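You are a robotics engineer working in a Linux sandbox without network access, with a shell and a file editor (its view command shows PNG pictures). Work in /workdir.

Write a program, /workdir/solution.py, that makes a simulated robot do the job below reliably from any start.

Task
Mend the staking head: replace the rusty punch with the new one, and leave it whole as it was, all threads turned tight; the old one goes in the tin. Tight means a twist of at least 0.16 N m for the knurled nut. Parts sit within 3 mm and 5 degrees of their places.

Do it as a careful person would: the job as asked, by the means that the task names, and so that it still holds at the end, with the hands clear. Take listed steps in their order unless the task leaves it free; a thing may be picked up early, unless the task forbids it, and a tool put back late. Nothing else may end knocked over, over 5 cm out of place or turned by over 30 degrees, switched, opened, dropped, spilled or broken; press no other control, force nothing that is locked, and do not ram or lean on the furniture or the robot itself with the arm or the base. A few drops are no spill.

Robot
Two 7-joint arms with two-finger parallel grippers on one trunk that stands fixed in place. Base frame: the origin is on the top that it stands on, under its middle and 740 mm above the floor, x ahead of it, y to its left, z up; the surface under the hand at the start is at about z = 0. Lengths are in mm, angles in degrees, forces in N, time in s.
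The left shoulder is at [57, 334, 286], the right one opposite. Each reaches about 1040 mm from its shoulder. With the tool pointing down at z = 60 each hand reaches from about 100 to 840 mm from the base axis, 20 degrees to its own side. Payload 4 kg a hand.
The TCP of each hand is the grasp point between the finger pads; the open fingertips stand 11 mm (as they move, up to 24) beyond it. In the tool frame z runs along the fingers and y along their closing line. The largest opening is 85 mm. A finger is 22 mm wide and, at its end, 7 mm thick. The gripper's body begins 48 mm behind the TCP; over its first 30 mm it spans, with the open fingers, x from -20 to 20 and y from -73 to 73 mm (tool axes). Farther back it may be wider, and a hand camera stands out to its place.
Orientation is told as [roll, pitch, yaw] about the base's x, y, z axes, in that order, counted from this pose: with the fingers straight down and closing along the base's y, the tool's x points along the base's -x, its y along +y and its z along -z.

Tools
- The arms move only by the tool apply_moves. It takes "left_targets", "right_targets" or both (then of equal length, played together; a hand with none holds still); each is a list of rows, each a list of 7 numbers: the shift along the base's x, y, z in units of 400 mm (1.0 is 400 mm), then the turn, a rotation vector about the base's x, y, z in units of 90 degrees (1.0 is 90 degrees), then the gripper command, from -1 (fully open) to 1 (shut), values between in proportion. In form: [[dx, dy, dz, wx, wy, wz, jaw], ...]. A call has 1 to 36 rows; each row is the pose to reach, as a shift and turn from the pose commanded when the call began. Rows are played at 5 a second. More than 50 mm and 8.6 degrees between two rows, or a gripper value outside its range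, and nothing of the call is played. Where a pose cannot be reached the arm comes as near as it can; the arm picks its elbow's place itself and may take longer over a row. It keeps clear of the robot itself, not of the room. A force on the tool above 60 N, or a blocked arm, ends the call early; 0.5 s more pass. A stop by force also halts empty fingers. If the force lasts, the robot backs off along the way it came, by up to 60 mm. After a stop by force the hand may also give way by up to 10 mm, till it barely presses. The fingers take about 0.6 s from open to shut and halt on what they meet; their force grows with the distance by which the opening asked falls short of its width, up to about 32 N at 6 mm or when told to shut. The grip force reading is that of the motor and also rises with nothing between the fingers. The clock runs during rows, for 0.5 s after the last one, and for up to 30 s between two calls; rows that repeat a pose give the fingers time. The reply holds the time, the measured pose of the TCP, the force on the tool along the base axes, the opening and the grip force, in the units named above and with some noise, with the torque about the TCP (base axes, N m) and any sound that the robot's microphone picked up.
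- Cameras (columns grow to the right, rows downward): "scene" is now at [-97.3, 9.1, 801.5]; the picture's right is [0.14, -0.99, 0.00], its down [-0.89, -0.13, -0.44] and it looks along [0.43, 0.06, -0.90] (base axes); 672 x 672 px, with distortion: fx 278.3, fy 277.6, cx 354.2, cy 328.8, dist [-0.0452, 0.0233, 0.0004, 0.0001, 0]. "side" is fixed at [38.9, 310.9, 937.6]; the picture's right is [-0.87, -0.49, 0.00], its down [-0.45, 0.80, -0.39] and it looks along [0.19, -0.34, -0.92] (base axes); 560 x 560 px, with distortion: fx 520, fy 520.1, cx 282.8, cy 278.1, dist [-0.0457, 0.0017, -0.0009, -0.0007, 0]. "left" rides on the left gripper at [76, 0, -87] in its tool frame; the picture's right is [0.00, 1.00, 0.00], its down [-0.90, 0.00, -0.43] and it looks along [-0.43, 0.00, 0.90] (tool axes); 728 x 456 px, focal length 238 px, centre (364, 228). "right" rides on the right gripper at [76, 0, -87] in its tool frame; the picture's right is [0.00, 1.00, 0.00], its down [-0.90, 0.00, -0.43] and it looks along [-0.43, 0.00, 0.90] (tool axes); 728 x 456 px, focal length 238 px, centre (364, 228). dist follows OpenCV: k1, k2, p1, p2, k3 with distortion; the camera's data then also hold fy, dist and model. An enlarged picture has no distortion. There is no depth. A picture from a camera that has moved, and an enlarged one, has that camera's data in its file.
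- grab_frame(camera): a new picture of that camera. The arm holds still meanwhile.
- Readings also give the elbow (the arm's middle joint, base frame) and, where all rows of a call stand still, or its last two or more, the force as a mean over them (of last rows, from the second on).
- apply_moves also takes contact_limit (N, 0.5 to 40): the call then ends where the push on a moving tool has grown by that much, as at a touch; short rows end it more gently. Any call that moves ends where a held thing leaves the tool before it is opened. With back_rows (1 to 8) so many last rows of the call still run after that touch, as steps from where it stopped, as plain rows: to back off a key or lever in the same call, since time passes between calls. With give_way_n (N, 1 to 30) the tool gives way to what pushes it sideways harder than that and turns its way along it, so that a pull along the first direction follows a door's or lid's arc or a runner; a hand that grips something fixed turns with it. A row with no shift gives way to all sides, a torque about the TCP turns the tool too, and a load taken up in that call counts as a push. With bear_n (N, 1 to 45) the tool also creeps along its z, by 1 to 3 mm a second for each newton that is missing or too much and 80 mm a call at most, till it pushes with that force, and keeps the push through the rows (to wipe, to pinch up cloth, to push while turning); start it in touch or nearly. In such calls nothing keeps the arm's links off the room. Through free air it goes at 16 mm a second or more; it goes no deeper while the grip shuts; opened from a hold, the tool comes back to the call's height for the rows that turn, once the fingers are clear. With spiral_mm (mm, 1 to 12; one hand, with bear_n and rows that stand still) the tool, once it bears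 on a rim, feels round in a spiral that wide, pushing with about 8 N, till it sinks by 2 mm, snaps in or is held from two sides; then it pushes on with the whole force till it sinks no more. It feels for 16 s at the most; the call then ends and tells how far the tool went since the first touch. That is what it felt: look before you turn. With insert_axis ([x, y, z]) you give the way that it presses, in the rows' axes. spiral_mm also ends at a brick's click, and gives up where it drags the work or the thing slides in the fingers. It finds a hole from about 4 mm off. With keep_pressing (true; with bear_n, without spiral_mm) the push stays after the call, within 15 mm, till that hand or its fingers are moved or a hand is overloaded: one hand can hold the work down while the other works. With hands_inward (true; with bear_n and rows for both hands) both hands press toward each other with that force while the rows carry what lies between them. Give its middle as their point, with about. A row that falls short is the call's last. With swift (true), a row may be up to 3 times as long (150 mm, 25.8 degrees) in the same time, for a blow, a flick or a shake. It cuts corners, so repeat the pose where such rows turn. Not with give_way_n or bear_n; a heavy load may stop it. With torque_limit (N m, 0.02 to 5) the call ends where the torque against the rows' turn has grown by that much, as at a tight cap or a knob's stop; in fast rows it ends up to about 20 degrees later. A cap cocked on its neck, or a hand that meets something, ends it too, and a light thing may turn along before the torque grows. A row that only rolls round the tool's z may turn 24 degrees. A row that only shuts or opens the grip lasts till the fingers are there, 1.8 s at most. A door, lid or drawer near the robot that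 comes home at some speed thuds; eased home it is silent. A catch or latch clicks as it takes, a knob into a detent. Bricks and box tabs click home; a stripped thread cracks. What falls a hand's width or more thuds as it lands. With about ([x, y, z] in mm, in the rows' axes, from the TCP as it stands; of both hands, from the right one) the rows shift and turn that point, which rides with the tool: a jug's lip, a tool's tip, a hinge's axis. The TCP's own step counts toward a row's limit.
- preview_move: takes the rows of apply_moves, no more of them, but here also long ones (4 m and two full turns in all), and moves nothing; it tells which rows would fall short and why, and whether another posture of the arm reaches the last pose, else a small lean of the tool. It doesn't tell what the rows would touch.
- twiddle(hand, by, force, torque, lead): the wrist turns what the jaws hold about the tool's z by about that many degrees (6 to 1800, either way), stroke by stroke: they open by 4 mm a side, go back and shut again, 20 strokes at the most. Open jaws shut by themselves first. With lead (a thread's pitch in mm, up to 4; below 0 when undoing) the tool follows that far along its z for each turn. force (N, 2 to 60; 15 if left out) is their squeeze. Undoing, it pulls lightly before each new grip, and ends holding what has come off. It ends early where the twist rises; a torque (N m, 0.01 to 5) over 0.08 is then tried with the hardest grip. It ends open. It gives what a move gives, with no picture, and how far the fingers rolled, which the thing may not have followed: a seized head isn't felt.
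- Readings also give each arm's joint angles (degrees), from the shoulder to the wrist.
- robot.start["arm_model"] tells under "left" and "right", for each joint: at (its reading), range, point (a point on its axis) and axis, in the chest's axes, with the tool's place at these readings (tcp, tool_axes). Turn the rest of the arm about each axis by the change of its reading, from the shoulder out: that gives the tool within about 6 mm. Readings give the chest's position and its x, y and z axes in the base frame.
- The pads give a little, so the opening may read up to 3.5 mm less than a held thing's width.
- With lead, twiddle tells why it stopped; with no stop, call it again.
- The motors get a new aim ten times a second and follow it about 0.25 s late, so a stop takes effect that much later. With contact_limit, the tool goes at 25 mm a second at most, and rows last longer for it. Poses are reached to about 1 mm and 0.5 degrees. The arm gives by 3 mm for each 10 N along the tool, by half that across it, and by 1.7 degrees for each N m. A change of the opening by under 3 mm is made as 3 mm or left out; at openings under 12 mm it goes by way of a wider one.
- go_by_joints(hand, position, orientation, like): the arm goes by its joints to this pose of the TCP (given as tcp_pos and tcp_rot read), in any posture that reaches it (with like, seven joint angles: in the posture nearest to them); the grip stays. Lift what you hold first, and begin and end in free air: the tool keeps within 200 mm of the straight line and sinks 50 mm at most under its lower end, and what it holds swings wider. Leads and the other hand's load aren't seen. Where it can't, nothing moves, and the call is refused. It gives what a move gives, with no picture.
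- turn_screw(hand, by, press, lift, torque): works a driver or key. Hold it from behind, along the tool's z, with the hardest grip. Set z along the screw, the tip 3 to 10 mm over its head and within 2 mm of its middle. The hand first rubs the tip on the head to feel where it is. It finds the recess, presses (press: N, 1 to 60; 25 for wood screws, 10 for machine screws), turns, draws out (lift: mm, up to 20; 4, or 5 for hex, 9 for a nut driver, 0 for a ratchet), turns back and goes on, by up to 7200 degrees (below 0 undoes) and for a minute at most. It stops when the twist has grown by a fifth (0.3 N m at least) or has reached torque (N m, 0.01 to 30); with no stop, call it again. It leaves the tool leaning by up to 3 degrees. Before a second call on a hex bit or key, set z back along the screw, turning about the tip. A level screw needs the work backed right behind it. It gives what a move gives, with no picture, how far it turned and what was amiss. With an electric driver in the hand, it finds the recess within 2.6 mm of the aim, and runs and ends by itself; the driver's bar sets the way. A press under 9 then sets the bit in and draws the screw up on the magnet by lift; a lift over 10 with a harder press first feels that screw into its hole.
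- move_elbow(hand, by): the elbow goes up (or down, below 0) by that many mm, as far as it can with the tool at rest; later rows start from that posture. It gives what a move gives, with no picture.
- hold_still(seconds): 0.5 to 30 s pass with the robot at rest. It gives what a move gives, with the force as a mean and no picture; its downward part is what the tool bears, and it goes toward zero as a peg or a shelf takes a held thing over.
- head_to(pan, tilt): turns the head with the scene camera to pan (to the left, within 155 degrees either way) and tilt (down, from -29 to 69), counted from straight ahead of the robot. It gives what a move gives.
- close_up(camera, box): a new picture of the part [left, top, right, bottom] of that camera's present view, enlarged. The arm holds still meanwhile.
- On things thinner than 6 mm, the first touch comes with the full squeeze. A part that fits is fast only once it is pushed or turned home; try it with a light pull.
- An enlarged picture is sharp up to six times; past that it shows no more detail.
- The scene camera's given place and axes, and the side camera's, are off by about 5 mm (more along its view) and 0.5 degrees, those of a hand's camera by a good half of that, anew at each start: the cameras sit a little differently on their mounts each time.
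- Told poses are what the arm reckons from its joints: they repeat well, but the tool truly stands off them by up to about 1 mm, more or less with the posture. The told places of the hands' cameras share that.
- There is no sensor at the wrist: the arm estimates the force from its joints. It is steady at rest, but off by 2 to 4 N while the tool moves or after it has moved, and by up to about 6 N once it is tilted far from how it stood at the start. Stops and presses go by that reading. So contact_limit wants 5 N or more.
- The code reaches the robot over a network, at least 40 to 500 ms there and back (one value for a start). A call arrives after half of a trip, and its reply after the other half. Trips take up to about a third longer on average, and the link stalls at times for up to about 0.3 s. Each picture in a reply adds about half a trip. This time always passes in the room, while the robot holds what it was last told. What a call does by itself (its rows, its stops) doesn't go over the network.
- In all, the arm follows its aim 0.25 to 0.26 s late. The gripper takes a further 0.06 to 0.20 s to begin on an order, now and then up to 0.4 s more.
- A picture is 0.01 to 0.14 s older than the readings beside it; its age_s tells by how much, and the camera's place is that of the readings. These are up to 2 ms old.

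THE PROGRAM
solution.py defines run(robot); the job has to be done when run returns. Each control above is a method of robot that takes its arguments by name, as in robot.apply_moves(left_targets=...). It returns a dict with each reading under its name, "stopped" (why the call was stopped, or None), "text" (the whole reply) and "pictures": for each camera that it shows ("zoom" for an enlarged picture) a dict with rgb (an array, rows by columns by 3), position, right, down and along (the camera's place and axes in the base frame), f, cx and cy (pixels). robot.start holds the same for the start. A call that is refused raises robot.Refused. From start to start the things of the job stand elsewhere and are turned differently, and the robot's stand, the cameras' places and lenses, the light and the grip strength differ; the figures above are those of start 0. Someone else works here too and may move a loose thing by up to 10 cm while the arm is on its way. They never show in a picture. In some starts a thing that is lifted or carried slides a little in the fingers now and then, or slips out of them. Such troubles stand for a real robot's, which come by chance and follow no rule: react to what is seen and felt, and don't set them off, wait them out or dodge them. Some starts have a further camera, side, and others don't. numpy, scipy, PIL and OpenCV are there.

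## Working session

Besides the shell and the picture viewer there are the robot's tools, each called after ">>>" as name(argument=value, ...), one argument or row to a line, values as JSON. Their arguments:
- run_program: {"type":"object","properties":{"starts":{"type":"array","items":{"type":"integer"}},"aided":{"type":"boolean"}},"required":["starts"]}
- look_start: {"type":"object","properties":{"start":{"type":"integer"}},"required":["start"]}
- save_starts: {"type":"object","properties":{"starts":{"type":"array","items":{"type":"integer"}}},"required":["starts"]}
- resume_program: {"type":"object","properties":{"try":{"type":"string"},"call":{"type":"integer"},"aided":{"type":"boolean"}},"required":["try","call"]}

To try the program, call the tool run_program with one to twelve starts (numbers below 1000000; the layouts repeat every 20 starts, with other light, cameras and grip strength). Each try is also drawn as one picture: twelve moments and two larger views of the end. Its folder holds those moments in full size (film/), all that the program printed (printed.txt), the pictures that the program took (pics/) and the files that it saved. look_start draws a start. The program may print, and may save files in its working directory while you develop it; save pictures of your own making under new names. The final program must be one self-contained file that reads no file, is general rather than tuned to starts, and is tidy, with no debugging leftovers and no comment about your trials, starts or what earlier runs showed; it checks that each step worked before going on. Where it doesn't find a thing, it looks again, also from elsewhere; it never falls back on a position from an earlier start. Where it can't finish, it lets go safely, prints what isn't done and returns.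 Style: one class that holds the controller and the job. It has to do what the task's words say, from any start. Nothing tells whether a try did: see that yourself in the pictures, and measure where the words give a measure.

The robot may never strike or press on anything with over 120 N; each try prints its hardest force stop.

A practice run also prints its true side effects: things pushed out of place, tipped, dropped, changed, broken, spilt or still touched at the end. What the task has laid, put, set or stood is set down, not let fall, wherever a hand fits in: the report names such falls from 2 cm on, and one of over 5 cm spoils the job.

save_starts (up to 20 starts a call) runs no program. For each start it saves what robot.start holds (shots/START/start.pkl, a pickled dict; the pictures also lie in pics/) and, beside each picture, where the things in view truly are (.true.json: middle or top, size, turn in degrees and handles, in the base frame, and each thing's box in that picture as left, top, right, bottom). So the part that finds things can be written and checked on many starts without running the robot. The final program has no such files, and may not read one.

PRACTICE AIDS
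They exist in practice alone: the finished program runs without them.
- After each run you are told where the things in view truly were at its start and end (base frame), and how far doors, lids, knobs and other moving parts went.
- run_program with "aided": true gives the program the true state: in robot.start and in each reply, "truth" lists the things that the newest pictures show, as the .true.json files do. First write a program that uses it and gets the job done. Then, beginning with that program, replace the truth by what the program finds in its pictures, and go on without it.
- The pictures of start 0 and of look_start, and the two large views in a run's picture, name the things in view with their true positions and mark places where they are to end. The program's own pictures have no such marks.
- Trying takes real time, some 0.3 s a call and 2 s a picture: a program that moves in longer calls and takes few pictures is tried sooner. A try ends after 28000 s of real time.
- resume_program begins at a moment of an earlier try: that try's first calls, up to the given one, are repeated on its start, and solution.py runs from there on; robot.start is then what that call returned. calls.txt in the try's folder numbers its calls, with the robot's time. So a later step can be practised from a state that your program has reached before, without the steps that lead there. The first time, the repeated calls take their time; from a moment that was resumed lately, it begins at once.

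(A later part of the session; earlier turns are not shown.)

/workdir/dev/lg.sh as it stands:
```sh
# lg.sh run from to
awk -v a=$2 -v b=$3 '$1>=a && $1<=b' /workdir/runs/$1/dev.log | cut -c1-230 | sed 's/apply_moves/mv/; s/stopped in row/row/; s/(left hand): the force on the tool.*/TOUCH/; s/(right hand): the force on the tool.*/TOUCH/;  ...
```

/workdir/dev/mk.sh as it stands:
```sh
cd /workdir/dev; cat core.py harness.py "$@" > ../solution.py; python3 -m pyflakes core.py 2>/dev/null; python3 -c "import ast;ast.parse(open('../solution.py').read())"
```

View /workdir/runs/030_start1005/film.png

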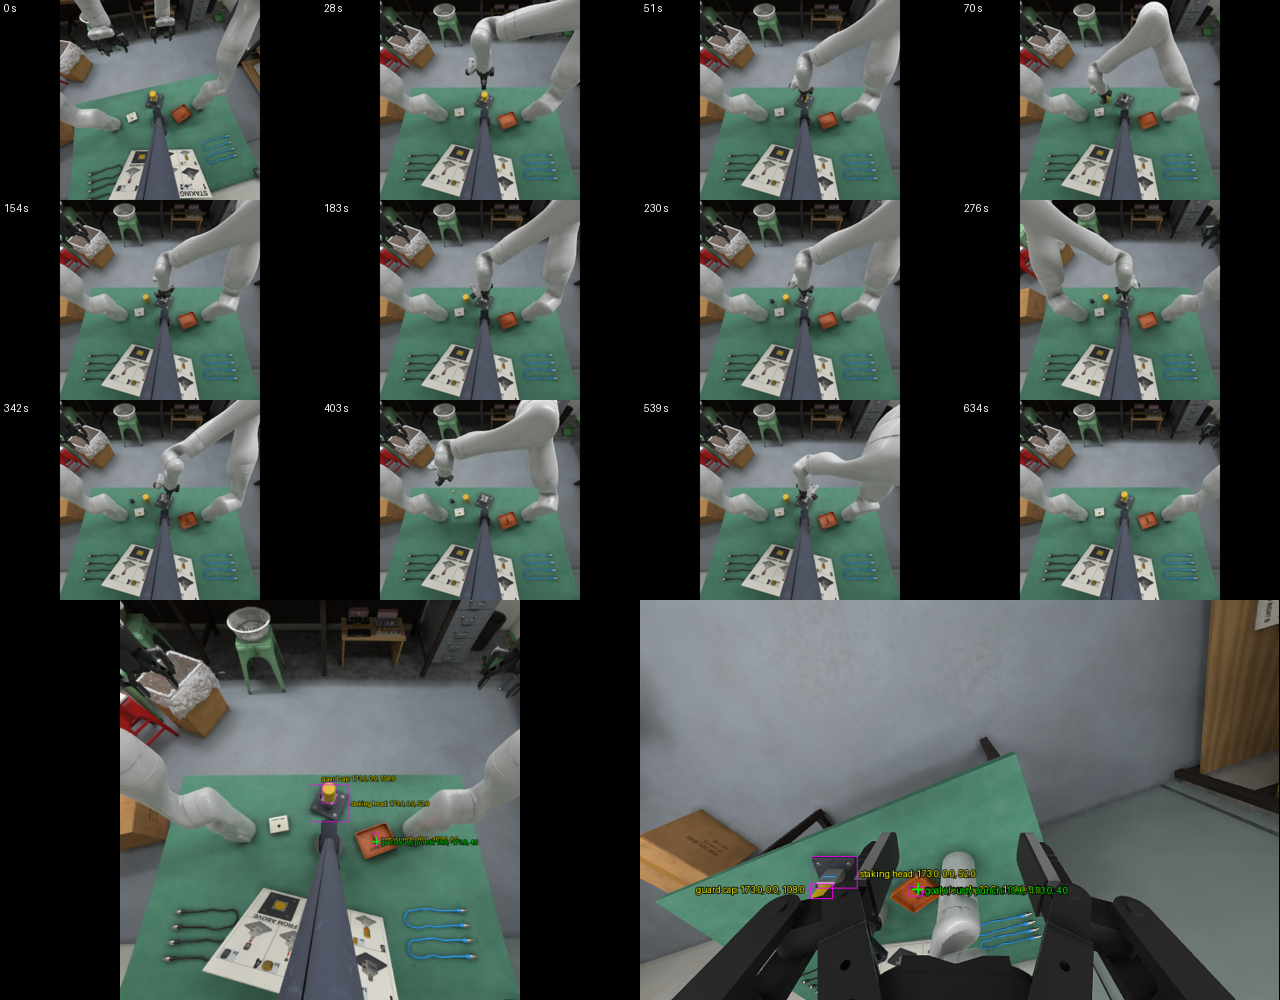

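```bash
cd /workdir; ls runs/030_start1005/pics | grep png | tr '\n' ' '; echo; grep -n "go_by_joints" runs/030_start1007/calls.txt; cat > /tmp/m.py <<'EOF'
import sys,cv2,numpy as np
ims=[]
for a in sys.argv[1:]:
    r,k=a.split(':'); im=cv2.imread(f'/workdir/runs/{r}/pics/{int(k):03d}_zoom.png'); im=cv2.resize(im,(480,300)); cv2.putText(im,a,(5,20),0,0.6,(255,255,255),2); ims.append(im)
while len(ims)%3: ims.append(ims[0]*0)
cv2.imwrite('/tmp/m.png',np.vstack([np.hstack(ims[i:i+3]) for i in range(0,len(ims),3)]))
EOF
cp /tmp/m.py dev/pm.py; python3 dev/pm.py 030_start1005:161 030_start1005:165 030_start1005:168 030_start1005:180 030_start1005:188 030_start1005:192
```

```text
000_left.png 000_right.png 000_scene.png 000_side.png 016_zoom.png 022_zoom.png 024_zoom.png 027_zoom.png 032_zoom.png 036_zoom.png 047_zoom.png 054_zoom.png 059_zoom.png 096_zoom.png 101_zoom.png 106_zoom.png 115_zoom.png 121_zoom.png 130_zoom.png 132_zoom.png 134_zoom.png 138_zoom.png 147_left.png 151_zoom.png 157_zoom.png 161_left.png 170_zoom.png 173_zoom.png 180_zoom.png 181_zoom.png 183_zoom.png 189_zoom.png 194_zoom.png 197_zoom.png 205_zoom.png 206_zoom.png 210_zoom.png 214_zoom.png 219_zoom.png 223_zoom.png 226_zoom.png 233_zoom.png 234_zoom.png 236_zoom.png 242_zoom.png 246_zoom.png 250_zoom.png 256_zoom.png 257_zoom.png 259_zoom.png 273_zoom.png 277_zoom.png 280_zoom.png 286_zoom.png 287_zoom.png 290_zoom.png 297_zoom.png 
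6:6 10.1 s go_by_joints
12:12 19.3 s go_by_joints[ WARN:0@0.014] global loadsave.cpp:275 findDecoder imread_('/workdir/runs/030_start1005/pics/161_zoom.png'): can't open/read file: check file path/integrity
Traceback (most recent call last):
  File "/workdir/dev/pm.py", line 4, in <module>
    r,k=a.split(':'); im=cv2.imread(f'/workdir/runs/{r}/pics/{int(k):03d}_zoom.png'); im=cv2.resize(im,(480,300)); cv2.putText(im,a,(5,20),0,0.6,(255,255,255),2); ims.append(im)
                                                                                         ~~~~~~~~~~^^^^^^^^^^^^^^
cv2.error: OpenCV(4.12.0) /io/opencv/modules/imgproc/src/resize.cpp:4208: error: (-215:Assertion failed) !ssize.empty() in function 'resize'
```

View /tmp/m.png

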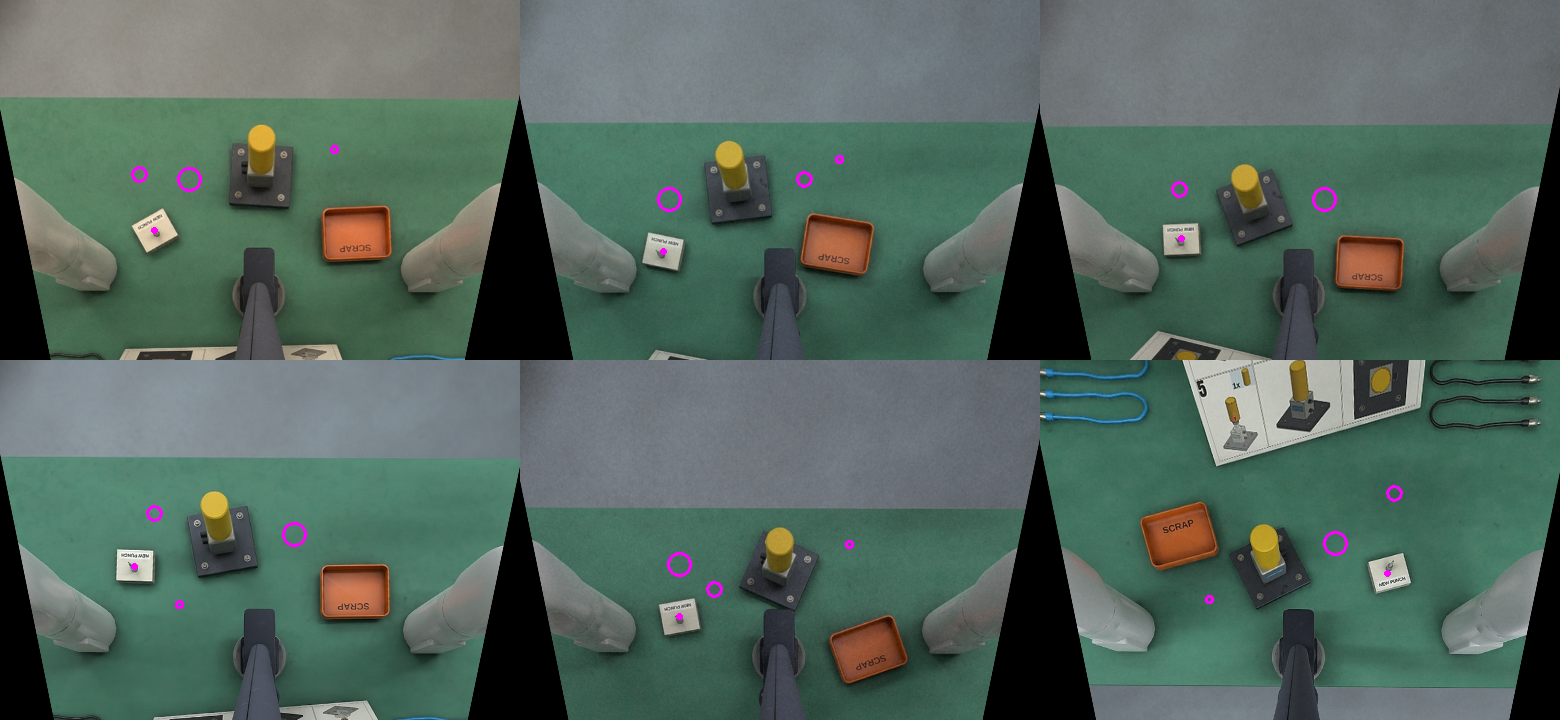

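```bash
cd /workdir; python3 dev/pm.py 030_start1005:189 030_start1005:194 030_start1005:197 030_start1005:219 030_start1005:223 030_start1005:226
```

```text
(no output)
```

View /tmp/m.png

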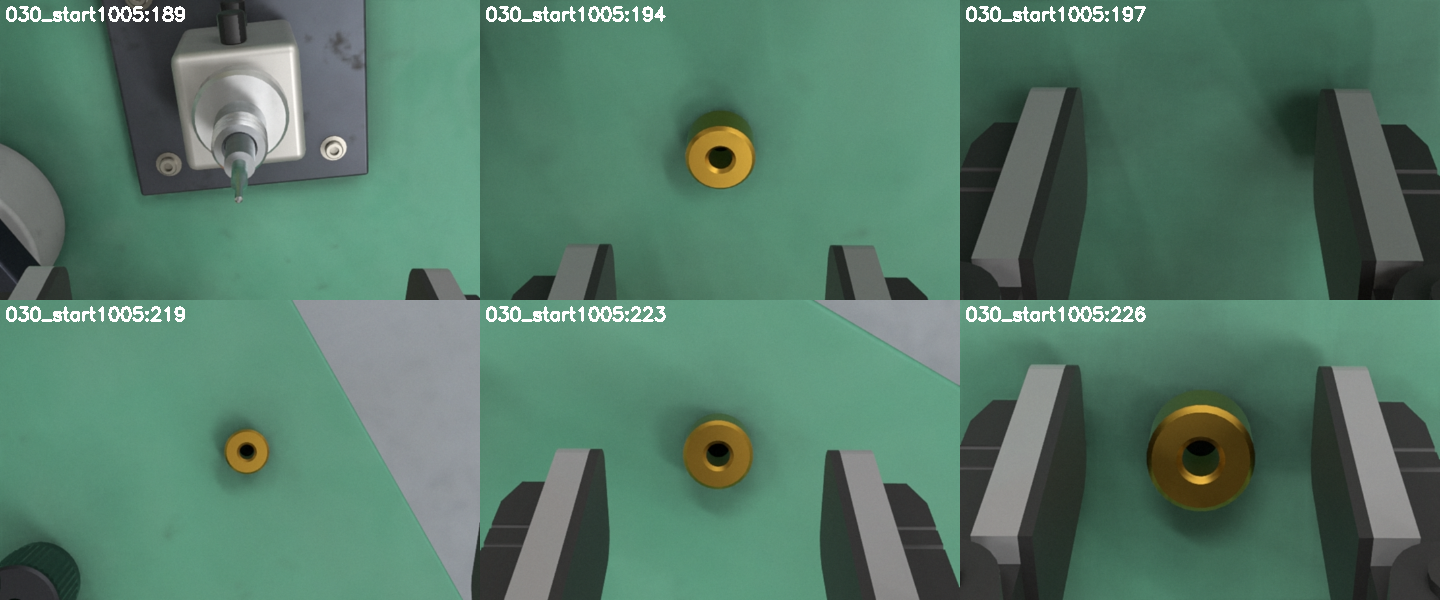

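```bash
cd /workdir; sh dev/mk.sh f_drop.py
```

```text
(no output)
```

>>> run_program(
  starts=[87,90,112,113,114,115,116,117,118,119,122,123],
  aided=true,
)

```text
start 87: the program ran to its end; ended at 647 s after 295 calls; force stops 0; side effects: none; picture: runs/031_start87/film.png
truly, at the start (base frame, mm): staking head middle [178.0, 57.0, 52.0], turned -63.0 degrees; new punch middle [178.0, -175.0, 30.0], turned -75.0 degrees; guard cap middle [178.0, 57.0, 108.0], turned -63.0 degrees; tin top [236.0, 232.0, 4.0], turned -74.0 degrees; staking head leaflet middle [532.0, -9.0, 133.0], turned -73.0 degrees; blue hose plug middle [471.0, 502.0, 7.0], turned 180.0 degrees; blue hose plug middle [515.0, 502.0, 7.0], turned -180.0 degrees; blue hose plug middle [557.0, 502.0, 7.0], turned -180.0 degrees; blue air hose middle [493.0, 390.0, 4.0]; punch block middle [170.0, -177.0, 8.0], turned -75.0 degrees; tin middle [236.0, 232.0, 13.0], turned -74.0 degrees; black air hose middle [493.0, -345.0, 4.0]
truly, at the end (base frame, mm): staking head middle [177.0, 60.0, 52.0], turned -61.0 degrees; guard cap middle [177.0, 60.0, 108.0], turned -63.0 degrees; rusty punch middle [233.0, 232.0, 9.0], turned -69.0 degrees; tin top [236.0, 232.0, 4.0], turned -74.0 degrees; black hose plug middle [471.0, -457.0, 7.0], turned 0.0 degrees; blue hose plug middle [471.0, 502.0, 7.0], turned 180.0 degrees; black hose plug middle [515.0, -457.0, 7.0], turned 0.0 degrees; blue hose plug middle [515.0, 502.0, 7.0], turned -180.0 degrees; blue air hose middle [493.0, 390.0, 4.0]; black air hose middle [493.0, -345.0, 4.0]; black hose plug middle [557.0, -457.0, 7.0], turned 0.0 degrees; blue hose plug middle [557.0, 502.0, 7.0], turned -180.0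 degrees
INJECT knurled nut 71
Trying to take off the knurled nut: the knurled nut left the fingers.
search knurled nut 76
INJECT brass collar 119
Trying to take off the brass collar: the brass collar left the fingers.
search brass collar 125
slid rusty punch 177
slid brass collar 234
slid knurled nut 256
The staking head is mended.

start 90: the program ran to its end; ended at 766 s after 309 calls; force stops 0; side effects: none; picture: runs/031_start90/film.png
truly, at the start (base frame, mm): staking head middle [168.0, -67.0, 52.0], turned -56.0 degrees; new punch middle [159.0, -241.0, 30.0], turned -106.0 degrees; guard cap middle [168.0, -67.0, 108.0], turned -56.0 degrees; tin top [186.0, 139.0, 4.0], turned -77.0 degrees; black air hose middle [443.0, -445.0, 4.0]; black hose plug middle [421.0, -557.0, 7.0], turned 0.0 degrees; black hose plug middle [465.0, -557.0, 7.0], turned 0.0 degrees; black hose plug middle [507.0, -557.0, 7.0], turned 0.0 degrees; staking head leaflet middle [478.0, -114.0, 133.0], turned -82.0 degrees; blue air hose middle [443.0, 291.0, 4.0]
truly, at the end (base frame, mm): staking head middle [168.0, -67.0, 52.0], turned -55.0 degrees; new punch middle [168.0, -67.0, 118.0], turned -104.0 degrees; guard cap middle [168.0, -67.0, 108.0], turned 130.0 degrees; rusty punch middle [182.0, 139.0, 9.0], turned -89.0 degrees; tin top [186.0, 139.0, 4.0], turned -77.0 degrees; blue hose plug middle [421.0, 403.0, 7.0], turned -180.0 degrees; black air hose middle [443.0, -445.0, 4.0]; black hose plug middle [421.0, -557.0, 7.0], turned 0.0 degrees; blue hose plug middle [465.0, 402.0, 7.0], turned -180.0 degrees; black hose plug middle [465.0, -557.0, 7.0], turned 0.0 degrees; blue hose plug middle [507.0, 402.0, 7.0], turned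 -180.0 degrees; black hose plug middle [507.0, -557.0, 7.0], turned 0.0 degrees; blue air hose middle [444.0, 291.0, 4.0]
INJECT new punch 143
Trying to fit the new punch: the new punch left the fingers.
search new punch 148
INJECT knurled nut 238
Trying to fit the knurled nut: the knurled nut left the fingers.
search knurled nut 244
The staking head is mended.

start 112: the program ran to its end; ended at 725 s after 349 calls; force stops 0; side effects: none; picture: runs/031_start112/film.png
truly, at the start (base frame, mm): staking head middle [292.0, 16.0, 52.0], turned -99.0 degrees; new punch middle [184.0, -174.0, 30.0], turned -111.0 degrees; guard cap middle [292.0, 16.0, 108.0], turned -99.0 degrees; tin top [190.0, 240.0, 4.0], turned -100.0 degrees; staking head leaflet middle [540.0, 0.0, 133.0], turned -82.0 degrees; blue air hose middle [493.0, 390.0, 4.0]; tin middle [190.0, 240.0, 13.0], turned -100.0 degrees; black air hose middle [493.0, -345.0, 4.0]; punch block middle [177.0, -172.0, 8.0], turned -111.0 degrees; blue hose plug middle [471.0, 502.0, 7.0], turned 180.0 degrees; blue hose plug middle [515.0, 502.0, 7.0], turned -180.0 degrees
truly, at the end (base frame, mm): staking head middle [292.0, 16.0, 52.0], turned -99.0 degrees; new punch middle [292.0, 16.0, 118.0], turned -167.0 degrees; guard cap middle [292.0, 16.0, 108.0], turned -90.0 degrees; rusty punch middle [192.0, 243.0, 9.0], turned 70.0 degrees; tin top [190.0, 240.0, 4.0], turned -100.0 degrees; black hose plug middle [471.0, -457.0, 7.0], turned 0.0 degrees; blue hose plug middle [471.0, 502.0, 7.0], turned 180.0 degrees; black hose plug middle [515.0, -457.0, 7.0], turned 0.0 degrees; blue hose plug middle [515.0, 502.0, 7.0], turned -180.0 degrees; blue air hose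 middle [493.0, 390.0, 4.0]; black air hose middle [493.0, -345.0, 4.0]; black hose plug middle [557.0, -457.0, 7.0], turned 0.0 degrees; blue hose plug middle [557.0, 502.0, 7.0], turned -180.0 degrees
INJECT rusty punch 109
Trying to put the rusty punch in the tin: the rusty punch left the fingers.
search rusty punch 114
Trying to put the rusty punch in the tin: the fingers closed to 0.0 mm, not on the rusty punch.
search rusty punch 142
INJECT new punch 203
Trying to fit the new punch: the new punch left the fingers.
search new punch 208
The staking head is mended.

start 113: the program ran to its end; ended at 684 s after 351 calls; force stops 0; side effects: none; picture: runs/031_start113/film.png
truly, at the start (base frame, mm): staking head middle [304.0, -54.0, 52.0], turned -79.0 degrees; new punch middle [202.0, -253.0, 30.0], turned -107.0 degrees; guard cap middle [304.0, -54.0, 108.0], turned -79.0 degrees; tin top [232.0, 143.0, 4.0], turned -99.0 degrees; black air hose middle [493.0, -445.0, 4.0]; staking head leaflet middle [529.0, -45.0, 133.0], turned -84.0 degrees; tin middle [232.0, 143.0, 13.0], turned -99.0 degrees; black hose plug middle [471.0, -557.0, 7.0], turned 0.0 degrees; black hose plug middle [515.0, -557.0, 7.0], turned 0.0 degrees; punch block middle [194.0, -251.0, 8.0], turned -107.0 degrees; black hose plug middle [557.0, -557.0, 7.0], turned 0.0 degrees; blue air hose middle [493.0, 291.0, 4.0]
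truly, at the end (base frame, mm): staking head middle [304.0, -54.0, 52.0], turned -79.0 degrees; new punch middle [304.0, -54.0, 118.0], turned 157.0 degrees; guard cap middle [304.0, -54.0, 108.0], turned -79.0 degrees; rusty punch middle [229.0, 135.0, 9.0], turned 93.0 degrees; tin top [232.0, 143.0, 4.0], turned -99.0 degrees; blue hose plug middle [471.0, 402.0, 7.0], turned 180.0 degrees; black air hose middle [493.0, -445.0, 4.0]; black hose plug middle [471.0, -557.0, 7.0], turned 0.0 degrees; blue hose plug middle [515.0, 402.0, 7.0], turned -180.0 degrees; black hose plug middle [515.0, -557.0, 7.0], turned 0.0 degrees; blue hose plug middle [557.0, 402.0, 7.0], turned -180.0 degrees; black hose plug middle [557.0, -557.0, 7.0], turned 0.0 degrees; blue air hose middle [493.0, 291.0, 4.0]
INJECT knurled nut 74
Trying to take off the knurled nut: the knurled nut left the fingers.
search knurled nut 79
INJECT new punch 175
Trying to fit the new punch: the new punch left the fingers.
search new punch 180
The staking head is mended.

start 114: the program ran to its end; ended at 768 s after 467 calls; force stops 0; side effects: none; picture: runs/031_start114/film.png
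truly, at the start (base frame, mm): staking head middle [265.0, 36.0, 52.0], turned -36.0 degrees; new punch middle [206.0, -130.0, 30.0], turned -58.0 degrees; guard cap middle [265.0, 36.0, 108.0], turned -36.0 degrees; tin top [181.0, 294.0, 4.0], turned -89.0 degrees; staking head leaflet middle [531.0, 81.0, 133.0], turned -86.0 degrees; blue air hose middle [493.0, 440.0, 4.0]; punch block middle [199.0, -135.0, 8.0], turned -58.0 degrees; blue hose plug middle [471.0, 552.0, 7.0], turned 180.0 degrees; blue hose plug middle [515.0, 552.0, 7.0], turned -180.0 degrees; blue hose plug middle [557.0, 552.0, 7.0], turned -180.0 degrees; tin middle [181.0, 294.0, 13.0], turned -89.0 degrees; black air hose middle [493.0, -295.0, 4.0]
truly, at the end (base frame, mm): staking head middle [265.0, 36.0, 52.0], turned -36.0 degrees; new punch middle [206.0, -130.0, 30.0], turned -58.0 degrees; brass collar middle [305.0, 34.0, 22.0], turned -87.0 degrees; knurled nut middle [320.0, 190.0, 18.0], turned -25.0 degrees; guard cap middle [160.0, 140.0, 42.0], turned -16.0 degrees; rusty punch middle [265.0, 36.0, 118.0], turned -37.0 degrees; tin top [181.0, 294.0, 4.0], turned -89.0 degrees; black hose plug middle [471.0, -407.0, 7.0], turned 0.0 degrees; blue hose plug middle [471.0, 552.0, 7.0], turned 180.0 degrees; blue air hose middle [493.0, 440.0, 4.0]; black hose plug middle [515.0, -407.0, 7.0], turned 0.0 degrees; blue hose plug middle [515.0, 552.0, 7.0], turned -180.0 degrees; black hose plug middle [557.0, -407.0, 7.0], turned 0.0 degrees; blue hose plug middle [557.0, 552.0, 7.0], turned -180.0 degrees; black air hose middle [493.0, -295.0, 4.0]
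INJECT brass collar 91
Trying to take off the brass collar: the brass collar left the fingers.
search brass collar 96
Trying to take off the brass collar: the fingers do not get round the brass collar.
search brass collar 201
Trying to take off the brass collar: the brass collar is not found.
search brass collar 299
Trying to take off the brass collar: the brass collar is not found.
search brass collar 383
Trying to take off the brass collar: the brass collar is not found.
Not done: take off the brass collar; put the rusty punch in the tin; fit the new punch; fit the brass collar; fit the knurled nut; fit the guard cap; take the hands away

start 115: the program ran to its end; ended at 1058 s after 472 calls; force stops 0; side effects: rusty punch was dropped, not set down; picture: runs/031_start115/film.png
truly, at the start (base frame, mm): staking head middle [241.0, -3.0, 52.0], turned 87.0 degrees; new punch middle [123.0, 201.0, 30.0], turned 120.0 degrees; guard cap middle [241.0, -3.0, 108.0], turned 87.0 degrees; tin top [125.0, -190.0, 4.0], turned 93.0 degrees; tin middle [125.0, -190.0, 13.0], turned 93.0 degrees
truly, at the end (base frame, mm): staking head middle [241.0, -3.0, 52.0], turned 87.0 degrees; new punch middle [123.0, 201.0, 30.0], turned 120.0 degrees; brass collar middle [299.0, -149.0, 6.0], turned 67.0 degrees; knurled nut middle [249.0, 240.0, 18.0], turned 97.0 degrees; guard cap middle [249.0, 140.0, 42.0], turned 86.0 degrees; rusty punch middle [240.0, -68.0, 5.0], turned 93.0 degrees; tin top [125.0, -190.0, 4.0], turned 93.0 degrees
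INJECT rusty punch 121
Trying to put the rusty punch in the tin: the rusty punch left the fingers.
search rusty punch 126
Trying to put the rusty punch in the tin: the fingers closed to 0.0 mm, not on the rusty punch.
search rusty punch 163
Trying to put the rusty punch in the tin: the fingers closed to 0.0 mm, not on the rusty punch.
search rusty punch 215
Trying to put the rusty punch in the tin: the fingers closed to 0.0 mm, not on the rusty punch.
search rusty punch 295
search rusty punch 373
Trying to put the rusty punch in the tin: the rusty punch is not found.
Not done: put the rusty punch in the tin; fit the new punch; fit the brass collar; fit the knurled nut; fit the guard cap; take the hands away

start 116: the program ran to its end; ended at 758 s after 328 calls; force stops 0; side effects: none; picture: runs/031_start116/film.png
truly, at the start (base frame, mm): staking head middle [141.0, 111.0, 52.0], turned -51.0 degrees; new punch middle [206.0, -41.0, 30.0], turned -83.0 degrees; guard cap middle [141.0, 111.0, 108.0], turned -51.0 degrees; tin top [188.0, 322.0, 4.0], turned -94.0 degrees; staking head leaflet middle [513.0, 129.0, 133.0], turned -87.0 degrees; blue air hose middle [493.0, 490.0, 4.0]; punch block middle [198.0, -42.0, 8.0], turned -83.0 degrees; tin middle [188.0, 322.0, 13.0], turned -94.0 degrees; blue hose plug middle [471.0, 602.0, 7.0], turned 180.0 degrees; blue hose plug middle [515.0, 602.0, 7.0], turned -180.0 degrees; blue hose plug middle [557.0, 602.0, 7.0], turned -180.0 degrees; black air hose middle [493.0, -245.0, 4.0]
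truly, at the end (base frame, mm): staking head middle [141.0, 111.0, 52.0], turned -51.0 degrees; new punch middle [141.0, 111.0, 118.0], turned -146.0 degrees; guard cap middle [141.0, 111.0, 108.0], turned -38.0 degrees; rusty punch middle [199.0, 316.0, 9.0], turned 174.0 degrees; tin top [188.0, 322.0, 4.0], turned -94.0 degrees; blue air hose middle [493.0, 490.0, 4.0]; black hose plug middle [471.0, -357.0, 7.0], turned 0.0 degrees; blue hose plug middle [471.0, 602.0, 7.0], turned 180.0 degrees; black hose plug middle [515.0, -357.0, 7.0], turned 0.0 degrees; blue hose plug middle [515.0, 602.0, 7.0], turned -180.0 degrees; black hose plug middle [557.0, -357.0, 7.0], turned 0.0 degrees; blue hose plug middle [557.0, 602.0, 7.0], turned -180.0 degrees; tin middle [188.0, 322.0, 13.0], turned -94.0 degrees
INJECT brass collar 89
Trying to take off the brass collar: the brass collar left the fingers.
search brass collar 94
INJECT new punch 162
Trying to fit the new punch: the new punch left the fingers.
search new punch 168
slid new punch 220
slid knurled nut 284
The staking head is mended.

start 117: the program ran to its end; ended at 1709 s after 939 calls; force stops 0; side effects: none; picture: runs/031_start117/film.png
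truly, at the start (base frame, mm): staking head middle [291.0, 19.0, 52.0], turned -163.0 degrees; new punch middle [178.0, -147.0, 30.0], turned -101.0 degrees; guard cap middle [291.0, 19.0, 108.0], turned -163.0 degrees; tin top [220.0, 290.0, 4.0], turned -84.0 degrees; staking head leaflet middle [545.0, 69.0, 133.0], turned -101.0 degrees; punch block middle [170.0, -145.0, 8.0], turned -101.0 degrees; black air hose middle [493.0, -295.0, 4.0]; tin middle [220.0, 290.0, 13.0], turned -84.0 degrees
truly, at the end (base frame, mm): staking head middle [291.0, 19.0, 52.0], turned -163.0 degrees; new punch middle [73.0, 0.0, 5.0], turned -45.0 degrees; brass collar middle [319.0, -139.0, 6.0], turned 72.0 degrees; knurled nut middle [310.0, 160.0, 18.0], turned -173.0 degrees; guard cap middle [169.0, 131.0, 42.0], turned -138.0 degrees; rusty punch middle [223.0, 286.0, 9.0], turned -170.0 degrees; tin top [220.0, 290.0, 4.0], turned -84.0 degrees; black hose plug middle [471.0, -407.0, 7.0], turned 0.0 degrees; blue hose plug middle [471.0, 552.0, 7.0], turned 180.0 degrees; blue air hose middle [493.0, 440.0, 4.0]; black hose plug middle [515.0, -407.0, 7.0], turned 0.0 degrees; blue hose plug middle [515.0, 552.0, 7.0], turned -180.0 degrees; black hose plug middle [557.0, -407.0, 7.0], turned 0.0 degrees; blue hose plug middle [557.0, 552.0, 7.0], turned -180.0 degrees; black air hose middle [493.0, -295.0, 4.0]; tin middle [220.0, 290.0, 13.0], turned -84.0 degrees
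slid knurled nut 77
INJECT brass collar 92
Trying to take off the brass collar: the brass collar left the fingers.
search brass collar 97
INJECT new punch 177
Trying to fit the new punch: the new punch left the fingers.
search new punch 183
search new punch 216
search new punch 310
Trying to fit the new punch: the new punch is not found.
search new punch 405
search new punch 445
Trying to fit the new punch: the new punch is not found.
search new punch 538
Trying to fit the new punch: the new punch is not found.
search new punch 627
search new punch 667
search new punch 710
search new punch 754
search new punch 847
Trying to fit the new punch: the new punch is not found.
Not done: fit the new punch; fit the brass collar; fit the knurled nut; fit the guard cap; take the hands away

start 118: the program ran to its end; ended at 713 s after 350 calls; force stops 0; side effects: none; picture: runs/031_start118/film.png
truly, at the start (base frame, mm): staking head middle [287.0, -96.0, 52.0], turned -56.0 degrees; new punch middle [178.0, -251.0, 30.0], turned -112.0 degrees; guard cap middle [287.0, -96.0, 108.0], turned -56.0 degrees; tin top [200.0, 142.0, 4.0], turned -102.0 degrees; staking head leaflet middle [524.0, -85.0, 133.0], turned -95.0 degrees; black hose plug middle [515.0, -557.0, 7.0], turned 0.0 degrees; black hose plug middle [471.0, -557.0, 7.0], turned 0.0 degrees; black hose plug middle [557.0, -557.0, 7.0], turned 0.0 degrees; black air hose middle [493.0, -445.0, 4.0]; blue air hose middle [493.0, 290.0, 4.0]; blue hose plug middle [557.0, 402.0, 7.0], turned -180.0 degrees; blue hose plug middle [515.0, 402.0, 7.0], turned -180.0 degrees; blue hose plug middle [471.0, 402.0, 7.0], turned 180.0 degrees
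truly, at the end (base frame, mm): staking head middle [287.0, -96.0, 52.0], turned -56.0 degrees; new punch middle [287.0, -96.0, 118.0], turned -168.0 degrees; guard cap middle [287.0, -96.0, 108.0], turned -49.0 degrees; rusty punch middle [195.0, 143.0, 9.0], turned -90.0 degrees; tin top [200.0, 142.0, 4.0], turned -102.0 degrees; blue hose plug middle [471.0, 402.0, 7.0], turned 180.0 degrees; black air hose middle [493.0, -445.0, 4.0]; black hose plug middle [471.0, -557.0, 7.0], turned 0.0 degrees; blue hose plug middle [515.0, 402.0, 7.0], turned -180.0 degrees; black hose plug middle [515.0, -557.0, 7.0], turned 0.0 degrees; blue hose plug middle [557.0, 402.0, 7.0], turned -180.0 degrees; black hose plug middle [557.0, -557.0, 7.0], turned 0.0 degrees; blue air hose middle [493.0, 290.0, 4.0]
INJECT brass collar 88
Trying to take off the brass collar: the brass collar left the fingers.
search brass collar 94
INJECT guard cap 261
Trying to fit the guard cap: the guard cap left the fingers.
search guard cap 266
The staking head is mended.

start 119: the program ran to its end; ended at 662 s after 288 calls; force stops 0; side effects: none; picture: runs/031_start119/film.png
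truly, at the start (base frame, mm): staking head middle [182.0, -22.0, 52.0], turned -114.0 degrees; new punch middle [195.0, -230.0, 30.0], turned -110.0 degrees; guard cap middle [182.0, -22.0, 108.0], turned -114.0 degrees; tin top [184.0, 142.0, 4.0], turned -91.0 degrees; staking head leaflet middle [537.0, -118.0, 133.0], turned -106.0 degrees; black air hose middle [493.0, -445.0, 4.0]; black hose plug middle [471.0, -557.0, 7.0], turned 0.0 degrees; black hose plug middle [515.0, -557.0, 7.0], turned 0.0 degrees; punch block middle [187.0, -227.0, 8.0], turned -110.0 degrees; black hose plug middle [557.0, -557.0, 7.0], turned 0.0 degrees; tin middle [184.0, 142.0, 13.0], turned -91.0 degrees; blue air hose middle [493.0, 291.0, 4.0]
truly, at the end (base frame, mm): staking head middle [182.0, -22.0, 52.0], turned -114.0 degrees; new punch middle [181.0, -22.0, 118.0], turned -115.0 degrees; guard cap middle [182.0, -22.0, 108.0], turned -154.0 degrees; rusty punch middle [188.0, 143.0, 9.0], turned 0.0 degrees; tin top [184.0, 142.0, 4.0], turned -91.0 degrees; blue hose plug middle [471.0, 402.0, 7.0], turned 180.0 degrees; black hose plug middle [471.0, -557.0, 7.0], turned 0.0 degrees; black air hose middle [493.0, -445.0, 4.0]; blue hose plug middle [515.0, 402.0, 7.0], turned -180.0 degrees; black hose plug middle [515.0, -557.0, 7.0], turned 0.0 degrees; blue hose plug middle [557.0, 402.0, 7.0], turned -180.0 degrees; black hose plug middle [557.0, -557.0, 7.0], turned 0.0 degrees; blue air hose middle [493.0, 291.0, 4.0]
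INJECT rusty punch 108
Trying to put the rusty punch in the tin: the rusty punch left the fingers.
search rusty punch 113
INJECT knurled nut 218
Trying to fit the knurled nut: the knurled nut left the fingers.
search knurled nut 223
The staking head is mended.

start 122: the program ran to its end; ended at 759 s after 329 calls; force stops 0; side effects: none; picture: runs/031_start122/film.png
truly, at the start (base frame, mm): staking head middle [213.0, 82.0, 52.0], turned 7.0 degrees; new punch middle [84.0, 229.0, 30.0], turned 78.0 degrees; guard cap middle [213.0, 82.0, 108.0], turned 7.0 degrees; tin top [104.0, -111.0, 4.0], turned 81.0 degrees
truly, at the end (base frame, mm): staking head middle [213.0, 82.0, 52.0], turned 7.0 degrees; new punch middle [213.0, 81.0, 118.0], turned 73.0 degrees; brass collar middle [214.0, 82.0, 124.0], turned -4.0 degrees; knurled nut middle [213.0, 82.0, 115.0], turned 22.0 degrees; guard cap middle [213.0, 82.0, 108.0], turned -3.0 degrees; rusty punch middle [109.0, -110.0, 9.0], turned -89.0 degrees; tin top [100.0, -113.0, 4.0], turned 82.0 degrees
INJECT knurled nut 71
Trying to take off the knurled nut: the knurled nut left the fingers.
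search knurled nut 77
INJECT knurled nut 221
Trying to fit the knurled nut: the knurled nut left the fingers.
search knurled nut 227
The staking head is mended.

start 123: the program ran to its end; ended at 680 s after 325 calls; force stops 0; side effects: none; picture: runs/031_start123/film.png
truly, at the start (base frame, mm): staking head middle [230.0, 73.0, 52.0], turned 100.0 degrees; new punch middle [172.0, 244.0, 30.0], turned 88.0 degrees; guard cap middle [230.0, 73.0, 108.0], turned 100.0 degrees; tin top [130.0, -184.0, 4.0], turned 91.0 degrees
truly, at the end (base frame, mm): staking head middle [230.0, 73.0, 52.0], turned 100.0 degrees; new punch middle [230.0, 73.0, 118.0], turned 143.0 degrees; brass collar middle [230.0, 73.0, 124.0], turned 120.0 degrees; knurled nut middle [230.0, 73.0, 115.0], turned 142.0 degrees; guard cap middle [230.0, 73.0, 108.0], turned 1.0 degrees; rusty punch middle [126.0, -183.0, 9.0], turned 90.0 degrees; tin top [130.0, -184.0, 4.0], turned 91.0 degrees
INJECT guard cap 33
Trying to take off the guard cap: the guard cap left the fingers.
search guard cap 38
Trying to take off the guard cap: the guard cap left the fingers.
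search guard cap 79
INJECT new punch 203
Trying to fit the new punch: the new punch left the fingers.
search new punch 208
slid new punch 242
slid brass collar 264
The staking head is mended.
```

```bash
cd /workdir; cat dev/ov.py | head -30; sh dev/lg.sh 031_start114 91 200 | grep -v "  fit" | grep -v "preview" | head -70
```

```text
# overlay: python3 ov.py run k1 k2 ... (fit index after colon)
import sys; from ds import *
V=pickle.load(open(f'/workdir/runs/{sys.argv[1]}/views.pkl','rb')); ims=[]; lab=[]
for a in sys.argv[2:]:
    k,_,i=a.partition(':'); v=V[int(k)-1]; im=cv2.imdecode(v['rgb'],1); raw=im.copy(); t='v'+k
    F=v.get('fits',[])
    if F and i!='n':
        f=F[int(i) if i else -1]; t+=' q%.2f'%f['q']
        uv=f['uv']
        for u in uv: cv2.circle(im,(int(round(u[0]*4)),int(round(u[1]*4))),3,(255,0,255),-1,cv2.LINE_AA,2)
        if len(uv):
            c=(uv.min(0)+uv.max(0))/2; h=int(max(np.ptp(uv,axis=0).max()/2+25,70))
            cut=lambda x: cv2.resize(cv2.getRectSubPix(x,(2*h,2*h),tuple(map(float,c))),(380,380),interpolation=cv2.INTER_CUBIC)
            ims+=[cut(raw),cut(im)]; lab+=[t,'']; continue
    s=380/raw.shape[0]; w=cv2.resize(raw,None,fx=s,fy=s); w=np.pad(w,((0,0),(0,max(760-w.shape[1],0)),(0,0)))
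    ims+=[np.ascontiguousarray(w[:,:380]),np.ascontiguousarray(w[:,380:760])]; lab+=[t,'']
mont(ims,4,labels=lab)
92 t228 r hold_still [303.7,-41.7,191.3,-110.2,-0.6] w 0.0 F [-1.0,-3.2,1.4] {'seconds': 2}  
92 t228 r mv RAISED the brass collar left the fingers
93 t230 r mv [302.8,-41.6,191.7,-110.2,-0.6] w 32.0 F [-0.4,-2.9,0.7]   
95 t234 r mv [380.1,-470.1,380,156.6,0.1] w 32.0 F [-1.8,-2.6,0.3]   
96 t234 r SEARCH brass collar
99 t240 r mv [267.0,37.0,203.7,-120.2,0.0] w 32.0 F [-0.1,-2.3,0.6]   
100 t242 r mv [265.4,37.2,204.1,-120.1,0.1] w 70.0 F [-1.3,-3.1,-0.4]   
100 t242 r   went cost 0 (best 0) opening 70
103 t247 r mv [267.1,37.1,204.0,-30,-0.2] w 70.0 F [-0.4,-2.9,-0.7]   
104 t248 r mv [266.0,37.0,203.9,-30.1,0.2] w 70.0 F [-0.2,-2.5,-0.2]   
104 t248 r   went cost 9 (best 9) opening 70
105 t248 r sightings v14 brass collar [[324.0,170,0.0],[166.0,112.0,0.0],[313.0,16.0,14.0],[313.0,69.0,14.0]] ([305.0,33.0,22.0],-86.0,90)
109 t251 r mv [323.7,169.6,203.8,0.2,0.1] w 70.0 F [0.2,-4.8,-0.3]   
110 t252 r mv [323.8,170.4,203.9,0.2,0.1] w 70.0 F [0.1,-3.9,-0.7]   
110 t252 r   went cost 60 (best 59) opening 70
115 t259 r mv [166.4,111.7,205.3,-150.4,-0.2] w 70.0 F [0.7,-3.0,-1.1]   
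116 t260 r mv [166.3,111.7,202.9,-149.8,-0.3] w 70.0 F [1.2,-2.2,-0.5]   
116 t260 r   went cost 50 (best 49) opening 70
119 t264 r mv [311.9,15.7,204.3,-120,0.4] w 70.0 F [-1.0,-0.8,-0.4]   
120 t265 r mv [313.0,15.7,204.6,-120,-0.3] w 70.0 F [-1.0,-0.5,0.3]   
120 t265 r   went cost 1 (best 1) opening 70
121 t265 r found [305.8  33.9  21.9] [-1.   -0.07 -0.  ] ([305.0,33.0,22.0],-86.0,90)
123 t270 r mv [307.5,34.2,188.8,-176.1,-14.9] w 70.0 F [0,-3.2,-0.5]   
124 t272 r mv [307.3,33.9,104.3,-176.0,-15.0] w 34.8 F [0.7,-3.2,0.1]   
124 t272 r   went cost 542 (best 542) opening 35
126 t273 r mv [307.4,34.2,105.0,-174.6,-14.9] w 34.8 F [-1.2,-2.9,-0.2]   
127 t276 r mv [308.0,32.9,78.4,-175.3,-15.0] w 34.8 F [0.4,-1.8,0.1] {'cl': 8} row 11 TOUCH
128 t277 r mv [307.9,33.3,78.6,-175.3,-15.0] w 35.2 F [0.3,-1.7,0.7] {'cl': 8} row 4 TOUCH
129 t279 r mv [307.0,33.0,190.2,-175.2,-14.9] w 34.8 F [0.1,-1.4,-0.8]   
131 t281 r mv [307.9,34.0,189.2,-174.6,-15.0] w 34.8 F [0.4,-1.5,0.5]   
132 t282 r mv [307.2,33.7,103.8,-175.2,-15.3] w 34.8 F [0.3,-2.0,-0.1]   
132 t282 r   went cost 916 (best 916) opening 35
134 t284 r mv [307.2,33.5,104.9,-175.2,-14.8] w 34.8 F [-0.9,-2.6,-1.5]   
135 t287 r mv [307.7,33.0,78.6,-175.7,-15.3] w 35.2 F [-0.1,-1.3,1.5] {'cl': 8} row 11 TOUCH
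136 t288 r mv [307.3,33.2,79.0,-175.0,-14.7] w 35.2 F [0.2,-1.2,0.9] {'cl': 8} row 3 TOUCH
137 t290 r mv [306.6,33.1,190.1,-175.2,-14.7] w 34.8 F [-0.9,-1.4,-1.8]   
139 t292 r mv [307.5,33.1,189.2,-175.2,-14.8] w 34.8 F [-1.5,-1.7,-1.6]   
140 t293 r mv [306.8,33.7,104.7,-175.5,-15.4] w 34.8 F [-0.3,-1.2,1.1]   
140 t293 r   went cost 1232 (best 1232) opening 35
142 t295 r mv [307.8,33.5,104.6,-175.5,-14.8] w 34.8 F [-1.1,-1.2,1.4]   
143 t297 r mv [308.1,33.7,78.7,-175.7,-14.9] w 35.2 F [0,-3.7,1.4] {'cl': 8} row 10 TOUCH
144 t299 r mv [308.8,33.6,78.5,-175.5,-15.2] w 34.8 F [0.6,-2.7,-0.2] {'cl': 8} row 4 TOUCH
145 t301 r mv [308.1,33.4,190.4,-175.5,-15.1] w 34.8 F [-1.0,-1.2,-0.4]   
147 t303 r mv [308.1,33.3,189.8,-175.5,-15.2] w 34.8 F [-1.7,-1.2,-0.1]   
148 t304 r mv [307.1,33.8,103.7,-175.5,-14.9] w 34.8 F [-0.6,-1.5,0.7]   
148 t304 r   went cost 1487 (best 1487) opening 35
150 t306 r mv [308.3,32.6,105.3,-175.5,-14.8] w 34.8 F [-0.1,-1.5,-0.2]   
151 t308 r mv [307.3,34.0,79.3,-176.0,-15.3] w 35.2 F [0.5,-1.2,0.3] {'cl': 8} row 10 TOUCH
152 t310 r mv [308.2,33.6,79.0,-175.5,-14.8] w 34.8 F [-1.0,-1.1,2.0] {'cl': 8} row 4 TOUCH
153 t312 r mv [308.1,33.3,189.6,-175.5,-14.7] w 34.8 F [-0.1,-2.0,-2.4]   
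155 t313 r mv [307.7,33.5,189.6,-176.0,-15.3] w 34.8 F [0.2,-2.5,-2.1]   
156 t315 r mv [307.3,33.3,105.3,-175.3,-14.9] w 34.8 F [-0.9,-2.3,0.2]   
156 t315 r   went cost 1776 (best 1776) opening 35
158 t316 r mv [307.4,33.5,104.2,-175.5,-14.9] w 34.8 F [-1.1,-2.2,-0.8]   
159 t319 r mv [307.6,33.1,78.9,-176.0,-14.9] w 35.2 F [-0.3,-1.4,1.2] {'cl': 8} row 10 TOUCH
160 t320 r mv [308.0,34.4,79.3,-175.4,-15.2] w 34.8 F [-0.1,-1.0,0.9] {'cl': 8} row 4 TOUCH
161 t322 r mv [307.6,34.2,189.3,-175.5,-15.1] w 34.8 F [-0.3,-1.1,-1.6]   
163 t324 r mv [307.8,34.0,190.4,-175.4,-15.1] w 34.8 F [-0.8,-1.6,-1.5]   
164 t325 r mv [306.9,32.5,104.7,-175.9,-15.0] w 34.8 F [-2.9,-1.1,0.3]   
164 t325 r   went cost 2087 (best 2087) opening 35
166 t327 r mv [308.8,33.6,104.6,-175.4,-14.8] w 34.8 F [-2.3,-2.3,-1.1]   
167 t330 r mv [307.9,33.0,78.3,-175.9,-15.4] w 35.2 F [-0.6,-1.7,0.7] {'cl': 8} row 10 TOUCH
168 t331 r mv [308.5,33.2,78.3,-175.9,-14.9] w 34.8 F [-0.8,-0.5,1.2] {'cl': 8} row 4 TOUCH
169 t333 r mv [308.3,32.9,190.9,-175.7,-14.8] w 34.8 F [0.1,-1.2,0.6]   
171 t337 r mv [380.1,-469.8,378.9,156.4,0.0] w 34.8 F [-0.6,-2.1,0.9]   
174 t342 r mv [307.9,33.6,189.9,-175.7,-14.9] w 34.8 F [1.1,-3.1,-0.8]   
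175 t344 r mv [308.9,32.4,104.9,-175.7,-15.0] w 34.8 F [-0.1,-2.1,-0.4]   
175 t344 r   went cost 2381 (best 2381) opening 35
177 t345 r mv [307.6,33.5,104.5,-175.7,-14.9] w 34.8 F [-0.7,-1.6,-1.0]   
178 t348 r mv [307.7,34.1,79.4,-175.7,-15.0] w 35.2 F [-1.5,-0.8,1.1] {'cl': 8} row 10 TOUCH
```

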